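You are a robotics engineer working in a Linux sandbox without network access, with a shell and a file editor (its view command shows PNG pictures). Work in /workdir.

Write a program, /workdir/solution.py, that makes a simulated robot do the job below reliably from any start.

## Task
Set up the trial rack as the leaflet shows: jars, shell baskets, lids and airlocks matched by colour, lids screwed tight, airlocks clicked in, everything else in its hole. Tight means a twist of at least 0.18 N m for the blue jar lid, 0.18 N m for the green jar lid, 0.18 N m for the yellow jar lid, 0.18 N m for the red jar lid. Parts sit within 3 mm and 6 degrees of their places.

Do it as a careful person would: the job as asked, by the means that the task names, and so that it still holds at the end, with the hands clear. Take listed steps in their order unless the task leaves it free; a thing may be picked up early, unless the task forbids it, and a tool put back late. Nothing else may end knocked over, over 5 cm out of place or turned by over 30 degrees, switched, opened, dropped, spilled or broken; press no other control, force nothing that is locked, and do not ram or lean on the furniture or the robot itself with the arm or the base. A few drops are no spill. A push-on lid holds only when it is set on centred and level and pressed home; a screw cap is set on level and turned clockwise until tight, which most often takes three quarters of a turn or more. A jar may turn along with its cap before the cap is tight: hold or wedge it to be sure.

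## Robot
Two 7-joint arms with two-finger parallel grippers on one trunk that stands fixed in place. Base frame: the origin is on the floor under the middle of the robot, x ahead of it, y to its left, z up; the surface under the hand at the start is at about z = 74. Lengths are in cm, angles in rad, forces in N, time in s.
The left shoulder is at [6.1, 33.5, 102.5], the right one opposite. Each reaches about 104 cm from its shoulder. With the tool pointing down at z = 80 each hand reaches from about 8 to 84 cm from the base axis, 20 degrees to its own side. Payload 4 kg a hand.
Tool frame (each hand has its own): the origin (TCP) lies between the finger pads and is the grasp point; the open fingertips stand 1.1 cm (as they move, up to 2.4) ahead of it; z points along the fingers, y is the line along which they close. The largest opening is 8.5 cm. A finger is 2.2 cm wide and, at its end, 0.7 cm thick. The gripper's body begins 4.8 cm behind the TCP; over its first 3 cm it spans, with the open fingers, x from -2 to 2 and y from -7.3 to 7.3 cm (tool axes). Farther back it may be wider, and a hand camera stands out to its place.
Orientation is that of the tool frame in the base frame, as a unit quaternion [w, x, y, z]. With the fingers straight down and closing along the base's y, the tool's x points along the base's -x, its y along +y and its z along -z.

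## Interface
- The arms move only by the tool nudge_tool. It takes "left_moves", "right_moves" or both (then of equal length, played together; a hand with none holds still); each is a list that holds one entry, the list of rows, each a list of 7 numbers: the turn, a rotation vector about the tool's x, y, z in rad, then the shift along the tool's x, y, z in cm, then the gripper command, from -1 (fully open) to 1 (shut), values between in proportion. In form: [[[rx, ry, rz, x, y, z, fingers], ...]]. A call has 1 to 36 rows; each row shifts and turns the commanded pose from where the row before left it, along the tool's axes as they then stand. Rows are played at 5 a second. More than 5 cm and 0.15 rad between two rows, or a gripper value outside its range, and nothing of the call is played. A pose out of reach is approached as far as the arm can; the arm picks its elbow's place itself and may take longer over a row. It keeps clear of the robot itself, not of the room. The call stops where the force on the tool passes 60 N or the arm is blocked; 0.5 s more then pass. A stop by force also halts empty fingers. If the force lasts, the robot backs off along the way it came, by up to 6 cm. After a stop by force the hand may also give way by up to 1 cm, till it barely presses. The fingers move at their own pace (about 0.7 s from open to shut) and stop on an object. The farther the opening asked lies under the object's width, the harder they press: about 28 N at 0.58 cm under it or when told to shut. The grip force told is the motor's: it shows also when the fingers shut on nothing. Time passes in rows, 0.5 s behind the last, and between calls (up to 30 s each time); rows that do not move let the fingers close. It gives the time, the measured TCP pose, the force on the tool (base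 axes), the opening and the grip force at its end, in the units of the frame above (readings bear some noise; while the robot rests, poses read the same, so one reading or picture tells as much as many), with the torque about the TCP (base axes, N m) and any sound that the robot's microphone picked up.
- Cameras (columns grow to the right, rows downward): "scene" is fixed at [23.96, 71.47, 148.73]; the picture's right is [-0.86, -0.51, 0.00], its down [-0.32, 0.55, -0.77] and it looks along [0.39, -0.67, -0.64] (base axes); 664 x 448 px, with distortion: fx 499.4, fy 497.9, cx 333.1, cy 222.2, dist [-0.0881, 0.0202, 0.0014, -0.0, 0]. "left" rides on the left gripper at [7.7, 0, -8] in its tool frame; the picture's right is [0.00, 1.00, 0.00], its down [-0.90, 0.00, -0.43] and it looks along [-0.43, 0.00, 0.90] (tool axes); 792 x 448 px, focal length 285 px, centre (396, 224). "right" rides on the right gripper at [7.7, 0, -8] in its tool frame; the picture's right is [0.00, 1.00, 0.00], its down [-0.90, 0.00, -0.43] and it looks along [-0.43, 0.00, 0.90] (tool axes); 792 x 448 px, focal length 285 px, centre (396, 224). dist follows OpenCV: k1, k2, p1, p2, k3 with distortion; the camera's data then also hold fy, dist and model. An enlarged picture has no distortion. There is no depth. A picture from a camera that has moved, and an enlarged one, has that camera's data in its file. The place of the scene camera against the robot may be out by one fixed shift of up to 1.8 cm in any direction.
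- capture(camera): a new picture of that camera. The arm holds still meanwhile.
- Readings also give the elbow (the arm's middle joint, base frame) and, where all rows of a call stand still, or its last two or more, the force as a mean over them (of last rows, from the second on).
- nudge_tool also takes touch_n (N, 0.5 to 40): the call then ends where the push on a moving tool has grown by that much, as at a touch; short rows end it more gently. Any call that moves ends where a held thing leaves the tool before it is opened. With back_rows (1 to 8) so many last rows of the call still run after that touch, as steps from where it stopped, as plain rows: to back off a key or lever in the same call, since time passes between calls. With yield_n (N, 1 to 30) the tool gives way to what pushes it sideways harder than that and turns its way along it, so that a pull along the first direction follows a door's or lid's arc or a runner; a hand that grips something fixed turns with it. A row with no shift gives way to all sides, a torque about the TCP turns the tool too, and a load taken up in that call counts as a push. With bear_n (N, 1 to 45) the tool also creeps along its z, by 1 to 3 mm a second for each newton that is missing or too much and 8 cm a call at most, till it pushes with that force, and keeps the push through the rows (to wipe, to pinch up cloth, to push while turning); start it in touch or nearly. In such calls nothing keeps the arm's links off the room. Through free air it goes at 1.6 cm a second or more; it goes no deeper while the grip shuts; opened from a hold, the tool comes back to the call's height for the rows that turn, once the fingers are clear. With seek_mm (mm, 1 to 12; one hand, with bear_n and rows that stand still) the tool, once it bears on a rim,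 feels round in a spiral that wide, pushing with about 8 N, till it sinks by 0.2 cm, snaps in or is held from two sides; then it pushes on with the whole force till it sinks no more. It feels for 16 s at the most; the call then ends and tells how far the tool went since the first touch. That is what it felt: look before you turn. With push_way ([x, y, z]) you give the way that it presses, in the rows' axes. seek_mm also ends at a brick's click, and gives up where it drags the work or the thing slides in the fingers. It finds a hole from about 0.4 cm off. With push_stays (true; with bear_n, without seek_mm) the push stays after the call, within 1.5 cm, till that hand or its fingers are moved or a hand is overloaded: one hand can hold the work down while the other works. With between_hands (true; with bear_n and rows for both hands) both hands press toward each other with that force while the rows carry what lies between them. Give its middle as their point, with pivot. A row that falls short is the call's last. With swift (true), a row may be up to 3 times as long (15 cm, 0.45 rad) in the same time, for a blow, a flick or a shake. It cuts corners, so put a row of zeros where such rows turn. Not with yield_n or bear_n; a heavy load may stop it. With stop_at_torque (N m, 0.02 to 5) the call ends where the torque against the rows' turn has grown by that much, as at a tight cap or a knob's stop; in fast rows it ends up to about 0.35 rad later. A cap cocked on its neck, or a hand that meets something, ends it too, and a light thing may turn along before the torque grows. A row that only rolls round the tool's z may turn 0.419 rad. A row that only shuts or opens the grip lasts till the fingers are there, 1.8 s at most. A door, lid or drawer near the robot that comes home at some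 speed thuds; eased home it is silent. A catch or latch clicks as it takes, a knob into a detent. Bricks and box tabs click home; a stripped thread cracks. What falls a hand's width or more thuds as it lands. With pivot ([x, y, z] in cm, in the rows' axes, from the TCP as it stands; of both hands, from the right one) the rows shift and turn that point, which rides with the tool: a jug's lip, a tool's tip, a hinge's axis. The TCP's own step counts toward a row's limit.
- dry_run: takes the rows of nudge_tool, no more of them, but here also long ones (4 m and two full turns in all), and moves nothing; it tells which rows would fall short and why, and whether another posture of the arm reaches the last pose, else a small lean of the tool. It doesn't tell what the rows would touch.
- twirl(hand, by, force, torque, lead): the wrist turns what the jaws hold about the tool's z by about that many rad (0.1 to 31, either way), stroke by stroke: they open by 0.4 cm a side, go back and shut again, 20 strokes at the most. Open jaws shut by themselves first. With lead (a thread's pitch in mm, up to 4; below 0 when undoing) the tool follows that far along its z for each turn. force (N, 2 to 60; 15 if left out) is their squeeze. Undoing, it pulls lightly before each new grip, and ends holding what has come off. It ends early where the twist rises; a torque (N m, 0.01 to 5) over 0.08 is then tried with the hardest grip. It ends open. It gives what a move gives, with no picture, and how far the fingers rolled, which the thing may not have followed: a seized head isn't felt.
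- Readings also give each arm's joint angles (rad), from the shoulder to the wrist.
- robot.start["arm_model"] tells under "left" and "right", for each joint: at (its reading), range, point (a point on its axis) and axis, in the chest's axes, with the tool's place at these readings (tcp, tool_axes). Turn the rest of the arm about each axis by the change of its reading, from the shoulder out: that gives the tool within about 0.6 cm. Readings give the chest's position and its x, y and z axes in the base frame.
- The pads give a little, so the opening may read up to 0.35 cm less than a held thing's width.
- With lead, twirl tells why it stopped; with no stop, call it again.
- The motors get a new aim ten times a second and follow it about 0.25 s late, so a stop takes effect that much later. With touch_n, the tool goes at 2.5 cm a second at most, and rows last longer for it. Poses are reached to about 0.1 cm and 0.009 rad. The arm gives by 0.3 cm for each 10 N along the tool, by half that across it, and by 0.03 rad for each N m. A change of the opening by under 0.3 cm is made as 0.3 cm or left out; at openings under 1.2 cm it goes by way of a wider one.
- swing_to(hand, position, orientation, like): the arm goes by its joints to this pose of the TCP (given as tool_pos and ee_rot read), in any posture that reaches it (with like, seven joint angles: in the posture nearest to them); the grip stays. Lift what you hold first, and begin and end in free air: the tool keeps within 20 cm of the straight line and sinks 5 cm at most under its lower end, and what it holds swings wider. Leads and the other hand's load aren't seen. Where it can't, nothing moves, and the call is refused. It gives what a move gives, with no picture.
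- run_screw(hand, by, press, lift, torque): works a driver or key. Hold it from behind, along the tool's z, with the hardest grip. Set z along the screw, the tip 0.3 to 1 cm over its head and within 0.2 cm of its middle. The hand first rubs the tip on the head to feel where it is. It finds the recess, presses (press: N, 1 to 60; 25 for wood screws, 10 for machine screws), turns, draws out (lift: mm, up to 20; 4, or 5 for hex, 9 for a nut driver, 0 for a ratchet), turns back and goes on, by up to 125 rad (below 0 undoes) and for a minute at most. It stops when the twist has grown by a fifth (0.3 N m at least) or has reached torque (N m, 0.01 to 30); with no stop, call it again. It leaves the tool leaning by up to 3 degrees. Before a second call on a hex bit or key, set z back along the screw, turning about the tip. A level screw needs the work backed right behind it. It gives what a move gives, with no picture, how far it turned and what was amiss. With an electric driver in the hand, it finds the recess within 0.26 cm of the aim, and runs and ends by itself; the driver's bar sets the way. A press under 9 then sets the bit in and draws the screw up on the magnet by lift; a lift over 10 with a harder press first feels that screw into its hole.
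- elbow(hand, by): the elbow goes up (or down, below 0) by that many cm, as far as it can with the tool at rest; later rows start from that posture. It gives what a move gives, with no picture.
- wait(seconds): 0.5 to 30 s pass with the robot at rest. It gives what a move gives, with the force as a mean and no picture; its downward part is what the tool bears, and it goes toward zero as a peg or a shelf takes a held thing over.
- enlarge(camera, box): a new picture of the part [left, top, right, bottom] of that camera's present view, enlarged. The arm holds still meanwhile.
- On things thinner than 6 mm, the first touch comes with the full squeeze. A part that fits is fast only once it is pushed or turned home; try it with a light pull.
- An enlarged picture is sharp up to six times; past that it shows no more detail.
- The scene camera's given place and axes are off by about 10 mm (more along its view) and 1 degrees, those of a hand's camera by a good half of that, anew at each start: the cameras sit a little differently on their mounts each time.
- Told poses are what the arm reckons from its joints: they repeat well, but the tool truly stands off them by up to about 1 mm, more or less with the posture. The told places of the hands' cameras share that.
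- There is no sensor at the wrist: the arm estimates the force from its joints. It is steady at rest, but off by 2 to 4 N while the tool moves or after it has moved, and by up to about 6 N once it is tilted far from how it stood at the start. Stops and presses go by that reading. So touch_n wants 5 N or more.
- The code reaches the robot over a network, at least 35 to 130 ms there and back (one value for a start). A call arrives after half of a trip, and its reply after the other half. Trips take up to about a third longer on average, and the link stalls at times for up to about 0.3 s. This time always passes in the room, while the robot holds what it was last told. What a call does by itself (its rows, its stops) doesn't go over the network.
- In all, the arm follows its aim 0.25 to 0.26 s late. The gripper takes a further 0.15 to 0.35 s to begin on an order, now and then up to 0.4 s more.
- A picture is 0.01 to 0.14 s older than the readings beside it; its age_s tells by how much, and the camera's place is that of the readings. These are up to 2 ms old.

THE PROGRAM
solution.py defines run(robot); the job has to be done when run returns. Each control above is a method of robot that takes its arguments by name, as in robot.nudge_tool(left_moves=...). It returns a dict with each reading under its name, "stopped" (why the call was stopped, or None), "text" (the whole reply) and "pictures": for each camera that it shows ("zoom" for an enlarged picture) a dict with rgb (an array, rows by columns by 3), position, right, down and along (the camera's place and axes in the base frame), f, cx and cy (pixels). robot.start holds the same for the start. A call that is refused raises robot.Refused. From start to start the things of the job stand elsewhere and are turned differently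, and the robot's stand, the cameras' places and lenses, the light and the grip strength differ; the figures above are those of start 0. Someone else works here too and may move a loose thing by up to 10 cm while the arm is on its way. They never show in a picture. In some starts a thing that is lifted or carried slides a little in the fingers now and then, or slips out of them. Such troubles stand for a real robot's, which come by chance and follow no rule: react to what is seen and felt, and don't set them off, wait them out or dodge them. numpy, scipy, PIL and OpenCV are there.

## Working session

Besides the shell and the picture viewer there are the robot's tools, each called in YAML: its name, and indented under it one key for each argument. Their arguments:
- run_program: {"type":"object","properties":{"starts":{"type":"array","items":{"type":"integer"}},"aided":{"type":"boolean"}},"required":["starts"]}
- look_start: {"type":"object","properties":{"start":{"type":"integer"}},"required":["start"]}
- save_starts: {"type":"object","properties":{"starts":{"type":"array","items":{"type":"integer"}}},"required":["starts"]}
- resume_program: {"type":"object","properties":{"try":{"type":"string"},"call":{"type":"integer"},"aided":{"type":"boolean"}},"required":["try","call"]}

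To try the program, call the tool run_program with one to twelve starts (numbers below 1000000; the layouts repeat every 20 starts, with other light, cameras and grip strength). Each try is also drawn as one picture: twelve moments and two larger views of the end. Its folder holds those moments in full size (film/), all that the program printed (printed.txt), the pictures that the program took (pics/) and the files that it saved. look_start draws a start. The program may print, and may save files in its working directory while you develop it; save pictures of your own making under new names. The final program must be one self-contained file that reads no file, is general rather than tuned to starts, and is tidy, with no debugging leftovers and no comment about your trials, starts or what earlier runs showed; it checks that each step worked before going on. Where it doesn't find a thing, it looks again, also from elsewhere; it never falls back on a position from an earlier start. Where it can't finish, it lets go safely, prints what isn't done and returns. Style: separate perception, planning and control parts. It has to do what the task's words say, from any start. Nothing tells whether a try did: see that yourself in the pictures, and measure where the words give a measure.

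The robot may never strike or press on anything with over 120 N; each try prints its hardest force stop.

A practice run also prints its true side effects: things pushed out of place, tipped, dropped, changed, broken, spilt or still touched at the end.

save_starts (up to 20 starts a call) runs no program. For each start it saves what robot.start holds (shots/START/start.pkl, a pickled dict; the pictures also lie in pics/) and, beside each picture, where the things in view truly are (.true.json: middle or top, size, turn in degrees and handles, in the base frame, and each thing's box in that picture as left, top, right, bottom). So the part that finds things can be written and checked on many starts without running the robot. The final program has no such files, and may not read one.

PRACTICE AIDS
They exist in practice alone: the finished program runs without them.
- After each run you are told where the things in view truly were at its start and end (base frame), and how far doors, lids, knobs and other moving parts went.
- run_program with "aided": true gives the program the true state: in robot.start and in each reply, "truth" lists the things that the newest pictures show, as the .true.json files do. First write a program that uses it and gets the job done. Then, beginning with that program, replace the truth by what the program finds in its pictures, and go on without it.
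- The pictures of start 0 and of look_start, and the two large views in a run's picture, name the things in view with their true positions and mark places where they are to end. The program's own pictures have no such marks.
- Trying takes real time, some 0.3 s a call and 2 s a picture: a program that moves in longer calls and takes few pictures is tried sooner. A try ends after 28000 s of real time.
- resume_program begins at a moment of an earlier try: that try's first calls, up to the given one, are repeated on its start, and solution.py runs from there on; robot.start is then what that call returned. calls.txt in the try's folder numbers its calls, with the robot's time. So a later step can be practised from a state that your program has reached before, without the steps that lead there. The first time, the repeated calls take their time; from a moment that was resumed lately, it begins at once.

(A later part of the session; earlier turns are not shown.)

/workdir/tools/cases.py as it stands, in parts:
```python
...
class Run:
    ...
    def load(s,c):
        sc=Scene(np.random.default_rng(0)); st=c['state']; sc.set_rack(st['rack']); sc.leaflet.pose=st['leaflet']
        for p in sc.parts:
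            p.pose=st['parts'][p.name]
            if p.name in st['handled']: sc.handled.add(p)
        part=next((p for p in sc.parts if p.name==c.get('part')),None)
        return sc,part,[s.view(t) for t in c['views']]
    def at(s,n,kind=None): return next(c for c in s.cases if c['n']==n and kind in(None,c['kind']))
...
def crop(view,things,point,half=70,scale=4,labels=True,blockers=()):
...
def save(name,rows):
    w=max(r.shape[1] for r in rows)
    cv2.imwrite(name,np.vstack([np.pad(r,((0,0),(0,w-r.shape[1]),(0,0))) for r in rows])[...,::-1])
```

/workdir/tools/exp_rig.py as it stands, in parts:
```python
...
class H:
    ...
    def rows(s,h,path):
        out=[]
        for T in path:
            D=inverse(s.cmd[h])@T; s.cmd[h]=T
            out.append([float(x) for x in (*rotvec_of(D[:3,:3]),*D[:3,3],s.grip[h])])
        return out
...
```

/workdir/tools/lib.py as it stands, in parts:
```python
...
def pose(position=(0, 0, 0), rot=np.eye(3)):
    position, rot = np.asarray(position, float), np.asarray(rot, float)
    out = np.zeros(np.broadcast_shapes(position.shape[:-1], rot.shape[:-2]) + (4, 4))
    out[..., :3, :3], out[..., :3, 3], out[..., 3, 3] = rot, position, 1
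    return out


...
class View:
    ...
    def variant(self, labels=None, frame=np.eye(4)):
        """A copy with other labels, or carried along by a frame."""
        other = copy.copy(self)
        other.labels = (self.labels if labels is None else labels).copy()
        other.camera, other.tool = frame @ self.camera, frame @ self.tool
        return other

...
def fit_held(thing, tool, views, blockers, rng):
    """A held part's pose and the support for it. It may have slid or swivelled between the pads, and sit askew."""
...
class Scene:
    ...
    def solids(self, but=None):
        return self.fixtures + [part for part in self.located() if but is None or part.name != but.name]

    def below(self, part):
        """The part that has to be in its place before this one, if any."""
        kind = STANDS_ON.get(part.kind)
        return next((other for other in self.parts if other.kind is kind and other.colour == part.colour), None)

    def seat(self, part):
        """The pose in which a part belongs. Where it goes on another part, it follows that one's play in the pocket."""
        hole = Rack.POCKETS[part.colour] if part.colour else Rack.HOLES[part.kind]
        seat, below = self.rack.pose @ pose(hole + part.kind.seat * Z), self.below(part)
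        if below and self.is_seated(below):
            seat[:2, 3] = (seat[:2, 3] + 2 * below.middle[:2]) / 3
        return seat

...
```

```bash
cd /workdir && grep -v "  call" runs/028_start100/dev.txt | grep "lid\|SCREW\|rack moved" | grep -v MOVE | sed -E 's/ +/ /g' | cut -c1-200 | tail -32; echo; grep -v "  call" runs/028_start100/dev.txt | sed -n '/^\[46[0-9] /p;/^\[47[0-7] /p' | grep anchor; echo; grep -v "  call" runs/028_start100/dev.txt | sed -n '/did not go in/,/MOVE.*funnel\|MOVE.*bottle/p' | grep -v anchor | sed -E 's/ +/ /g' | cut -c1-180 | head -50
```

```text
[95 215s] rack moved [-0.01 -0.01 0.01 0. -0.01 -0.01]
[128 282s] rack moved [ 0.01 -0.02 -0.01 -0. -0.01 -0.01]
[270 622s] refit 1 sup 0.97 n133 share 0.96 [-0.04 0. -0.01 -0.01 -0.1 -0.03] blue lid [41.79 26.12 76.77] tilt0.1 yaw-175 truth[41.9 26. 76.8] tilt0 yaw57.0 over inf
[277 638s] held 2 sup 0.71 in tool [-0. 0. -0.07 -0. 0.48 1.68] blue lid [62.09 7.82 89.15] tilt0.4 yaw178 truth[62.1 7.8 89.1] tilt0 yaw52.0
[283 646s] refit 2 sup 0.93 n247 share 0.92 [-0.02 0.03 -0.06 0.63 -1.09 -0.03] blue lid [61.98 7.79 85. ] tilt1.2 yaw178 truth[61.9 7.7 85. ] tilt0 yaw52.0 over -0.07
[289 663s] refit 1 sup 0.93 n144 share 0.92 [-0.13 -0. -0. -0.14 0.09 -1.49] blue lid [61.85 7.78 85. ] tilt1.1 yaw177 truth[61.9 7.7 85. ] tilt0 yaw52.0 over -0.07
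[296 735s] refit 1 sup 0.95 n138 share 0.97 [ 0.17 0.07 -0.31 -0.82 1.15 -0.04] blue lid [62.01 7.85 84.42] tilt0.4 yaw177 truth[62. 7.8 84.4] tilt0 yaw-131.0 over -0.65
[296 735s] SCREWED blue lid True True
[299 745s] refit 1 sup 0.96 n137 share 0.93 [ 0.01 -0.03 -0. -0. 0.01 0.03] green lid [ 45.8 -24.85 76.77] tilt0.0 yaw12 truth[ 45.7 -24.9 76.8] tilt0 yaw-173.0 over inf
[306 761s] held 2 sup 0.82 in tool [ 0.05 -0.05 -0.05 0.16 0.69 1.18] green lid [61.99 -0.63 89.24] tilt0.4 yaw14 truth[61.9 -0.7 89.3] tilt0 yaw-170.0
[312 769s] refit 2 sup 0.68 n255 share 0.96 [ 0.08 -0.09 -0.2 -0.02 -0.42 0. ] green lid [62.13 -0.7 84.87] tilt0.5 yaw14 truth[62.1 -0.7 85. ] tilt0 yaw-170.0 over -0.19
[316 785s] refit 1 sup 0.90 n148 share 0.97 [-0.18 0.1 0.02 -0.08 0.06 -0.53] green lid [61.95 -0.6 84.88] tilt0.4 yaw13 truth[62.1 -0.7 85. ] tilt0 yaw-170.0 over -0.18
[323 858s] refit 1 sup 0.96 n139 share 0.92 [ 0.08 -0.06 -0.22 -0.28 0.26 -0.01] green lid [62.03 -0.66 84.4 ] tilt0.3 yaw13 truth[62. -0.7 84.4] tilt0 yaw7.0 over -0.66
[323 858s] SCREWED green lid True True
[328 872s] refit 1 sup 0.91 n136 share 0.97 [-0.08 0.02 -0.03 0. -0.02 -0. ] yellow lid [ 44.72 -39.4 76.74] tilt0.0 yaw-24 over inf
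[335 888s] held 2 sup 0.68 in tool [ 0.06 -0.05 -0.02 -0.07 0.74 -0.59] yellow lid [62.14 -9.24 88.95] tilt0.8 yaw-29
[343 899s] refit 2 sup 0.80 n259 share 0.93 [ 0.01 -0.05 -0.13 -0.17 -0.28 -0.09] yellow lid [61.97 -9.19 84.92] tilt0.3 yaw-29 over -0.13
[347 914s] refit 1 sup 0.95 n145 share 0.96 [-0.14 0.05 -0.01 0.03 -0.06 0.23] yellow lid [61.83 -9.13 84.92] tilt0.3 yaw-29 over -0.14
[354 978s] refit 1 sup 0.82 n130 share 0.97 [ 0.13 -0.1 -0.24 0.85 0.04 -0.01] yellow lid [61.95 -9.24 84.49] tilt0.9 yaw-29 over -0.57
[354 978s] SCREWED yellow lid True True
[359 993s] refit 1 sup 0.90 n106 share 1.00 [-0.06 0.03 -0.04 -0.05 -0.04 0.05] red lid [45.92 18.12 76.77] tilt0.0 yaw107 over inf
[366 1009s] held 2 sup 0.74 in tool [ 0.15 -0.01 -0.06 0.78 0.11 0.14] red lid [ 62.23 -17.83 88.84] tilt1.0 yaw105
[371 1014s] held 2 sup 0.75 in tool [-0. -0.03 -0. 0.86 -0.15 0.7 ] red lid [ 62. -17.71 88.94] tilt0.9 yaw105
[377 1022s] refit 2 sup 0.58 n192 share 0.96 [-0.2 -0.07 -0.18 0.21 -1.16 0.02] red lid [ 61.88 -17.75 84.86] tilt0.7 yaw105 over -0.18
[381 1037s] refit 1 sup 0.91 n145 share 0.96 [-0.24 -0.02 0.01 0.01 0.07 0.26] red lid [ 61.64 -17.77 84.86] tilt0.7 yaw105 over inf
[388 1100s] refit 1 sup 0.91 n136 share 0.97 [ 0.24 0.05 -0.37 -0.06 0.24 -0.02] red lid [ 61.86 -17.72 84.27] tilt0.5 yaw105 over -0.77
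[388 1100s] SCREWED red lid True True
[419 1158s] rack moved [-0.04 0.06 0.01 0. -0.01 -1.09]
[610 1478s] rack moved [ 0.01 0. 0. 0. -0.01 0.01]
[638 1539s] rack moved [ 0. 0. -0. 0. -0.02 0. ]
[801 1884s] rack moved [ 0. 0. 0. 0. -0. 0.03]
[886 2076s] rack moved [-0.01 -0.02 0. 0.01 -0.01 0.01]

[468 1262s]   anchor left [ 0.05  0.02 -0.01 -0.07  0.09 -0.03]
[468 1262s]   anchor right none
[471 1264s]   anchor left [ 0.05  0.02  0.   -0.09  0.09 -0.01]
[471 1264s]   anchor right none
[476 1269s]   anchor left [ 0.09  0.03 -0.   -0.08  0.09 -0.03]
[476 1269s]   anchor right none

[575 1410s] MISHAP the yellow airlock did not go in
[610 1478s] rack moved [ 0.01 0. 0. 0. -0.01 0.01]
[610 1478s] update 5s 12 missing ['yellow airlock'] found []
[638 1539s] rack moved [ 0. 0. -0. 0. -0.02 0. ]
[638 1539s] update 6s 24 missing [] found ['yellow airlock [69.32 -9.36 76.69] tilt119.9 yaw11']
[638 1539s] MOVE 1.6s ('red airlock [ 51.63 -45.43 77.98] tilt0.0 yaw12', 'right', 'cost 0.0 tilt 0', 5.4, 4.6, 'seat')
[640 1551s] refit 1 sup 0.90 n57 share 0.91 [-0.08 0.04 -0.01 -0. 0.01 0.01] red airlock [ 51.56 -45.39 77.97] tilt0.0 yaw12 over inf
[643 1558s] took 2.95
[647 1566s] held 2 sup 0.72 in tool [ 0.03 -0.06 -0.04 0.43 0.23 -1.76] red airlock [ 61.67 -17.71 91.52] tilt0.9 yaw16
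[649 1570s] touch gap 0.81
[652 1571s] held 2 sup 0.76 in tool [-0. 0.02 -0.01 -1.02 0.08 -0.02] red airlock [ 61.53 -17.65 91.4 ] tilt0.9 yaw16
[654 1576s] touch gap 0.13
[656 1580s] bear 25 {} gap 0.01
[660 1582s] refit 2 sup 0.79 n93 share 0.98 [ 0.14 0.03 0. 0.78 -0.11 0. ] red airlock [ 61.78 -17.7 88.41] tilt0.4 yaw16 over 0.01
[662 1592s] MOVE 34.4s ('yellow airlock [69.32 -9.36 76.69] tilt119.9 yaw11', 'right', 'cost 5.4 tilt 120', 5.2, 4.6, 'REST [ 46.43 -35.56 76.34] [-0. -1. 0.]')
[664 1627s] refit 1 sup 0.79 n131 share 1.00 [-0.17 0.03 -0.22 0.1 1.51 0.47] yellow airlock [69.16 -9.34 76.52] tilt121.2 yaw11 over inf
[667 1635s] took 2.92
[669 1643s] held 1 sup 0.81 in tool [-0.01 -0.01 -0.04 0.14 3.21 -0.29] yellow airlock [ 46.4 -38.59 78.43] tilt86.6 yaw-59
[671 1644s] held 1 sup 0.81 in tool [ 0.01 -0.01 -0.02 0.09 0.23 -0.17] yellow airlock [ 46.44 -38.59 78.38] tilt89.8 yaw-58
[673 1648s] touch gap -0.08
[676 1650s] refit 1 sup 0.78 n72 share 1.00 [-0.06 -0.01 -0.25 -1.56 0.01 -0.42] yellow airlock [ 46.37 -38.67 76.09] tilt88.5 yaw-59 over inf
[677 1656s] MOVE 1.5s ('yellow airlock [ 46.37 -38.67 76.09] tilt88.5 yaw-59', 'right', 'cost 2.0 tilt 20', 5.2, 4.6, 'seat')
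[679 1662s] refit 1 sup 0.79 n87 share 0.91 [-0.02 -0.08 -0.03 -0.45 0. -0.37] yellow airlock [ 46.34 -38.74 76.06] tilt88.2 yaw-59 over inf
[682 1670s] took 2.92
[686 1678s] held 2 sup 0.74 in tool [ 0.04 -0.09 0.06 0.52 0.19 -1.51] yellow airlock [61.9 -9.26 91.41] tilt0.9 yaw-45
[688 1683s] touch gap 0.69
[691 1684s] held 2 sup 0.63 in tool [ 0.03 0.02 -0.07 -0.74 0.2 -1.43] yellow airlock [61.78 -9.08 91.43] tilt0.4 yaw-43
[693 1688s] touch gap 0.73
[696 1692s] touch gap 0.73
[699 1695s] touch gap 0.80
[702 1698s] touch gap 0.85
[705 1701s] touch gap 0.78
[708 1705s] touch gap 0.82
[711 1708s] touch gap 0.75
[714 1712s] touch gap 0.13
[716 1715s] bear 25 {} gap -0.07
[720 1717s] refit 2 sup 0.83 n96 share 0.99 [ 0.1 -0.03 -0.03 -1.31 1.42 0.02] yellow airlock [61.97 -9.25 88.37] tilt1.5 yaw-43 over -0.03
[724 1729s] MOVE 0.2s ('funnel [ 44.24 -11.54 77.77] tilt0.0 yaw89 truth[ 44.2 -11.6 77.8] tilt0 yaw-45.0', 'right', 'cost 0.1 tilt 0', 5.25, 6.8, 'seat')
```

```bash
cd /workdir/tools && cat > t_sw.py <<'E'
from cases import *
r=Run('028_start100'); rows=[]
for n in (468,476,505):
    c=r.at(n,'held'); sc,p,V=r.load(c); th=p.at(c['pose']); V[0]=V[0].variant(V[0].all_labels)
    place,sup=fit_held(th,c['tool'],V,sc.solids(),sc.rng); lid=sc.below(p)
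    print(n,place[:3,3],'lid',lid.pose[:3,3],'seat',sc.seat(p)[:3,3],c['truth'].get('yellow jar lid'),c['truth'].get('yellow airlock'))
    rows.append(np.hstack([crop(v,[p.at(place),lid],place[:3,3],half=h,scale=200/h,labels=False) for v,h in zip(V,(100,125))]))
save('/tmp/m.png',rows)
E
./py t_sw.py
```

```text
468 [62.28 -9.12 88.25] lid [61.84 -9.21 82.59] seat [61.85 -9.22 85.31] None None
476 [61.82 -9.23 88.24] lid [61.84 -9.21 82.59] seat [61.85 -9.22 85.31] None None
505 [61.86 -9.07 88.23] lid [61.84 -9.21 82.59] seat [61.85 -9.22 85.31] None None
```

View /tmp/m.png

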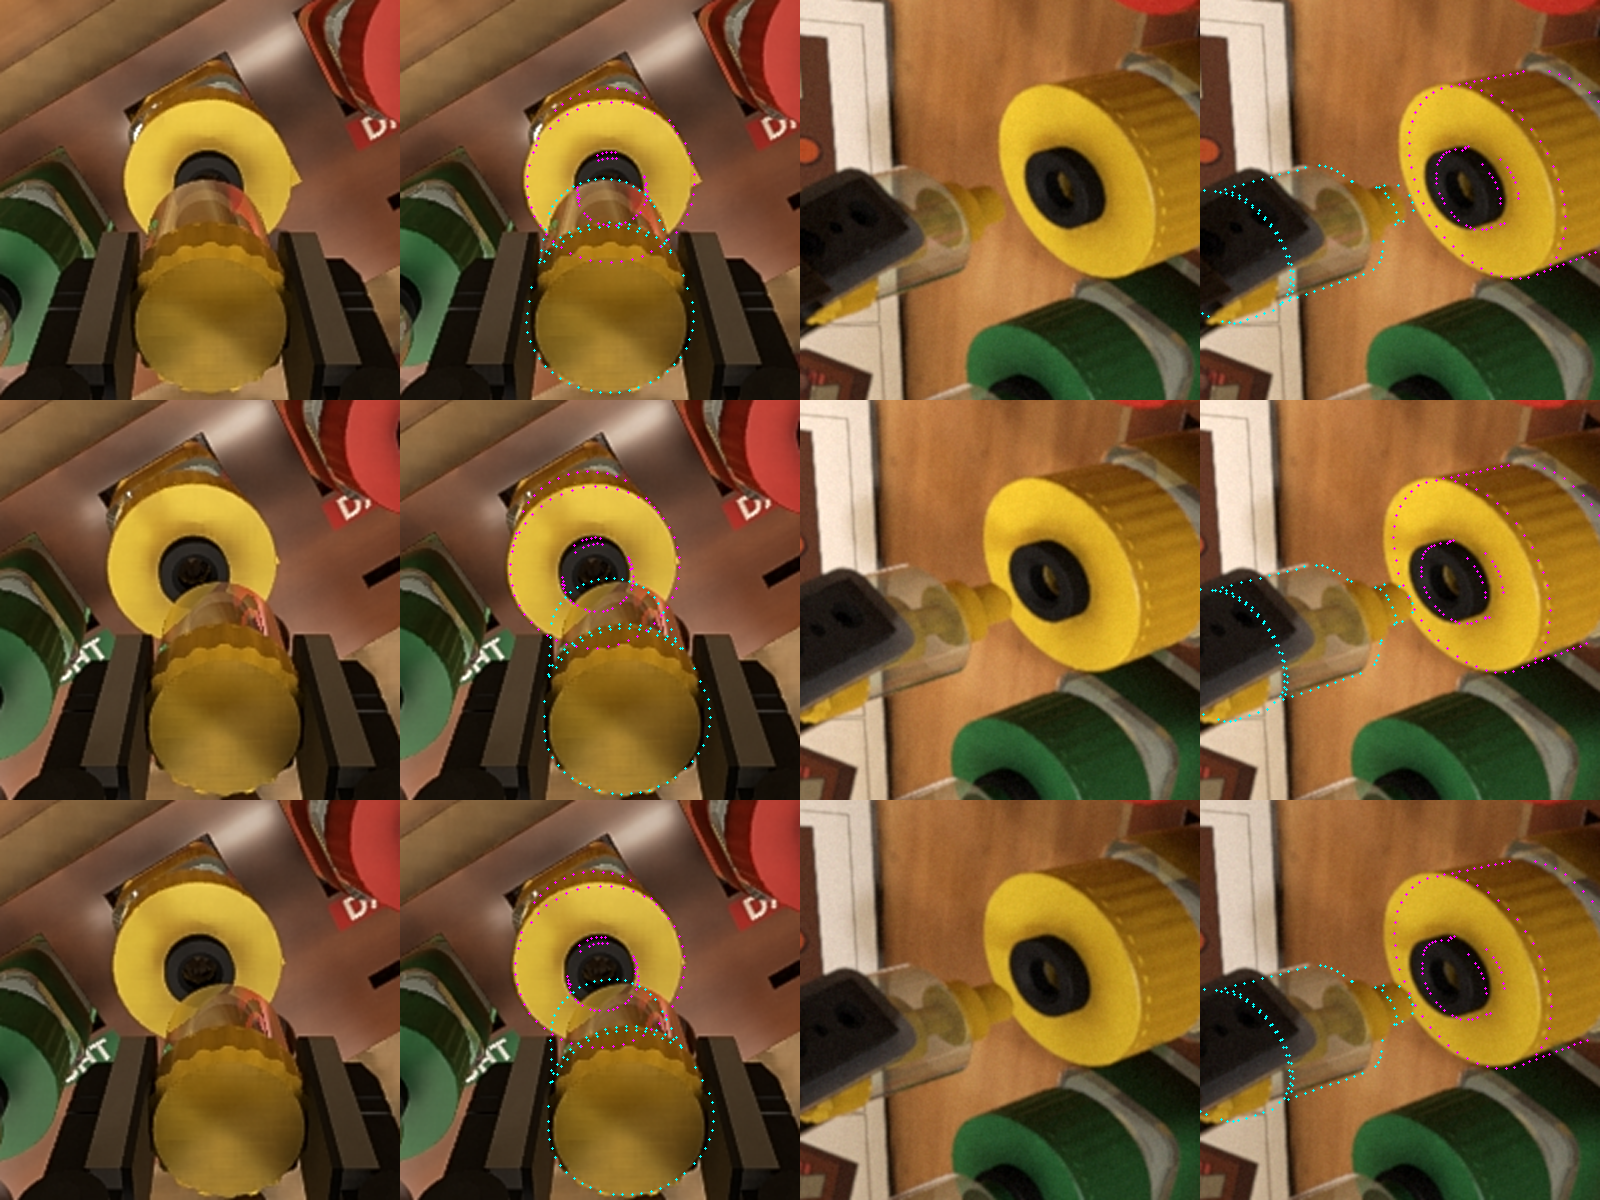

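```bash
cd /workdir; ls; ls src tools; wc -l src/*.py solution.py /tmp/solution_24of24.py; diff -r src /tmp/src_24of24 | head -300
```

```text
pics
runs
shots
solution.py
src
start0
tools
src:
00_head.py
20_models.py
30_perception.py
40_kinematics.py
50_planning.py
60_control.py
70_job.py

tools:
b_held.py
b_slip.py
ba.py
build.py
cases.py
colstat.py
data.py
dev.py
ed.py
endview.py
exp2.py
exp3.py
exp4.py
exp_base.py
exp_lid.py
exp_rig.py
gaps.py
lab.py
lib.py
mk.sh
mont.py
prof.py
py
r_swing.py
stop.py
t_find.py
t_flat.py
t_flat2.py
t_follow.py
t_held.py
t_ink.py
t_lab.py
t_leaf.py
t_mk.py
t_mk2.py
t_ov.py
t_plan.py
t_rack.py
t_rackmove.py
t_reach.py
t_ref.py
t_smoke.py
t_sw.py
x_marker.py
x_short.py
   135 src/00_head.py
   360 src/20_models.py
   742 src/30_perception.py
    82 src/40_kinematics.py
   384 src/50_planning.py
   447 src/60_control.py
   105 src/70_job.py
  2377 solution.py
  2219 /tmp/solution_24of24.py
  6851 total
diff -r src/20_models.py /tmp/src_24of24/20_models.py
172d171
<     tilt: float = None          # the only tilt of the tool, either way, at which the pads meet the part; None if any
222,225c221,222
<     grips=(Grip(4.8, 1.2, 4.5, 0, (0, 2)), Grip(5.0, 1.0, 0.6, 1.0, (1, 3)),
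<            Grip(3.8, -0.5, 4.5, 0.5, (0, 2), np.pi / 4),                    # this and the rest take it lying flat
<            Grip(4.8, 0.25, 4.5, 1.5, (0, 2)), Grip(3.0, 0.25, 4.5, 1.8, (0, 2)), Grip(1.0, 0.25, 4.5, 2, (0, 2))),
<     entry=0.0, seat=-2.2, likeness=1, reversed_about=3.0)
---
>     grips=(Grip(4.8, 1.2, 4.5, 0, (0, 2)), Grip(5.0, 1.0, 0.6, 1.0, (1, 3)), Grip(4.8, 0.25, 4.5, 1.5, (0, 2))),
>     entry=0.0, seat=-2.2, likeness=1)
diff -r src/30_perception.py /tmp/src_24of24/30_perception.py
549,560d548
< def ink_contrast(thing, views, blockers):
<     """How much the brightness varies over the upper part of the marker's face, which is written on."""
<     contrasts = []
<     for view in views:
<         side = np.sign(apply(inverse(thing.pose), [view.eye])[0, 0])
<         points = apply(thing.pose, combinations([0.3 * side], np.arange(-1.5, 1.55, 0.1), np.arange(3.3, 5.45, 0.1)))
<         seen = view.shows(points) & in_sight(points, view.eye, blockers)
<         if seen.mean() > 0.5:
<             contrasts.append(np.log(view.rgb[view.index(view.project(points[seen]))].mean(1) + 4).std())
<     return np.mean(contrasts or [np.nan])
< 
< 
562,565c550,552
<     """Only a fallen jar's glass and a fallen marker's ink tell which end is which. The thing is reversed if that
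<     fits better by the margin."""
<     clue = {JAR: glass_contrast, MARKER: ink_contrast}.get(thing.kind) if thing.pose[2, 2] < 0.8 else None
<     if clue and clue(thing.reversed(), views, blockers) > margin * clue(thing, views, blockers):
---
>     """Only its glass tells which end of a fallen jar is which; it is reversed if that fits better by the margin."""
>     fallen = thing.kind is JAR and thing.pose[2, 2] < 0.8
>     if fallen and glass_contrast(thing.reversed(), views, blockers) > margin * glass_contrast(thing, views, blockers):
596,597c583
<     swivelled = moved(thing.pose, np.outer([0.3, -0.3, 0.6, -0.6, 0.9, -0.9, 1.2, -1.2], np.r_[0, 0, 0, Y]), pivot)
<     for guess in (thing.pose, coloured, *swivelled):
---
>     for guess in (thing.pose, coloured):
602,603d587
<         if len(fits) > 2 and max(evidence.support for _, evidence in fits) > 0.68:
<             break
709,718d692
<     def follow_rack(self, views):
<         """The rack stands loose on its board; where it has moved, so has what sits in it."""
<         rough, _ = climb_colours(self.rack, self.rack.pose[None], views, spread(0.8, 0, 0, 0.04), 5, self.rng)
<         doubt = spread(0.5, 0.0005, 0.02, 0.04)
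<         place, evidence = fit_edges(self.rack.at(rough), views, self.located(), doubt, (8, 6, 4, 3, 2))
<         if evidence.support > 0.72:
<             motion = place @ inverse(self.rack.pose)
<             for thing in [self.rack, self.fixtures[0], *filter(self.is_engaged, self.parts)]:
<                 thing.pose = motion @ thing.pose
< 
726,727d699
<         if self.handled:
<             self.follow_rack(views)
741,742c713,714
<             if part.kind is MARKER and part.pose is not None and part.pose[:3, 0] @ (Z - X) > 0:
<                 part.pose = spun(part.pose, [np.pi])[0]        # its faces are alike; the nearer or upper is the front
---
>             if part.kind is MARKER and part.pose is not None and part.pose[0, 0] < 0:
>                 part.pose = spun(part.pose, [np.pi])[0]
diff -r src/50_planning.py /tmp/src_24of24/50_planning.py
274,275c274
<                           for gap, narrow in ((0.8, 0), (0.45, 0.3))
<                           for tilt in ((grip.tilt, -grip.tilt) if grip.tilt else self.TILTS)),
---
>                           for gap, narrow in ((0.8, 0), (0.45, 0.3)) for tilt in self.TILTS),
339,342c338,340
<     def detour(self, part, direct=None):
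<         """A move to a resting place, if possible to one from which the part can go on to its seat. A direct move
<         that is given is kept, unless there is a resting place from which the way is easier."""
<         best, best_cost, limit = direct, np.inf, direct.pick.cost - 1 if direct else 20
---
>     def detour(self, part):
>         """A move to a resting place, if possible to one from which the part can go on to its seat."""
>         best, best_cost = None, np.inf
346c344
<                 onward = self.best_move(part.at(rest.pose), self.berth(part), min(best_cost - move.pick.cost, limit))
---
>                 onward = self.best_move(part.at(rest.pose), self.berth(part), min(best_cost - move.pick.cost, 20))
348c346
<                 if cost < best_cost and (onward or not direct):
---
>                 if cost < best_cost:
361,362c359
<         awkward = (self.detour(part, self.best_move(part, self.berth(part))) for part in parts)
<         return best or next(filter(None, itertools.chain(awkward, map(self.detour, neighbours))), None)
---
>         return best or next(filter(None, map(self.detour, parts + neighbours)), None)
diff -r src/70_job.py /tmp/src_24of24/70_job.py
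85d84
<             parts = self.due()
87,89c86,87
<                 self.advance(parts)
<                 screwing_is_over = parts[0].kind is LID and not set(parts) & set(self.due())
<                 if screwing_is_over or not self.due():
---
>                 self.advance(self.due())
>                 if not self.due():
```

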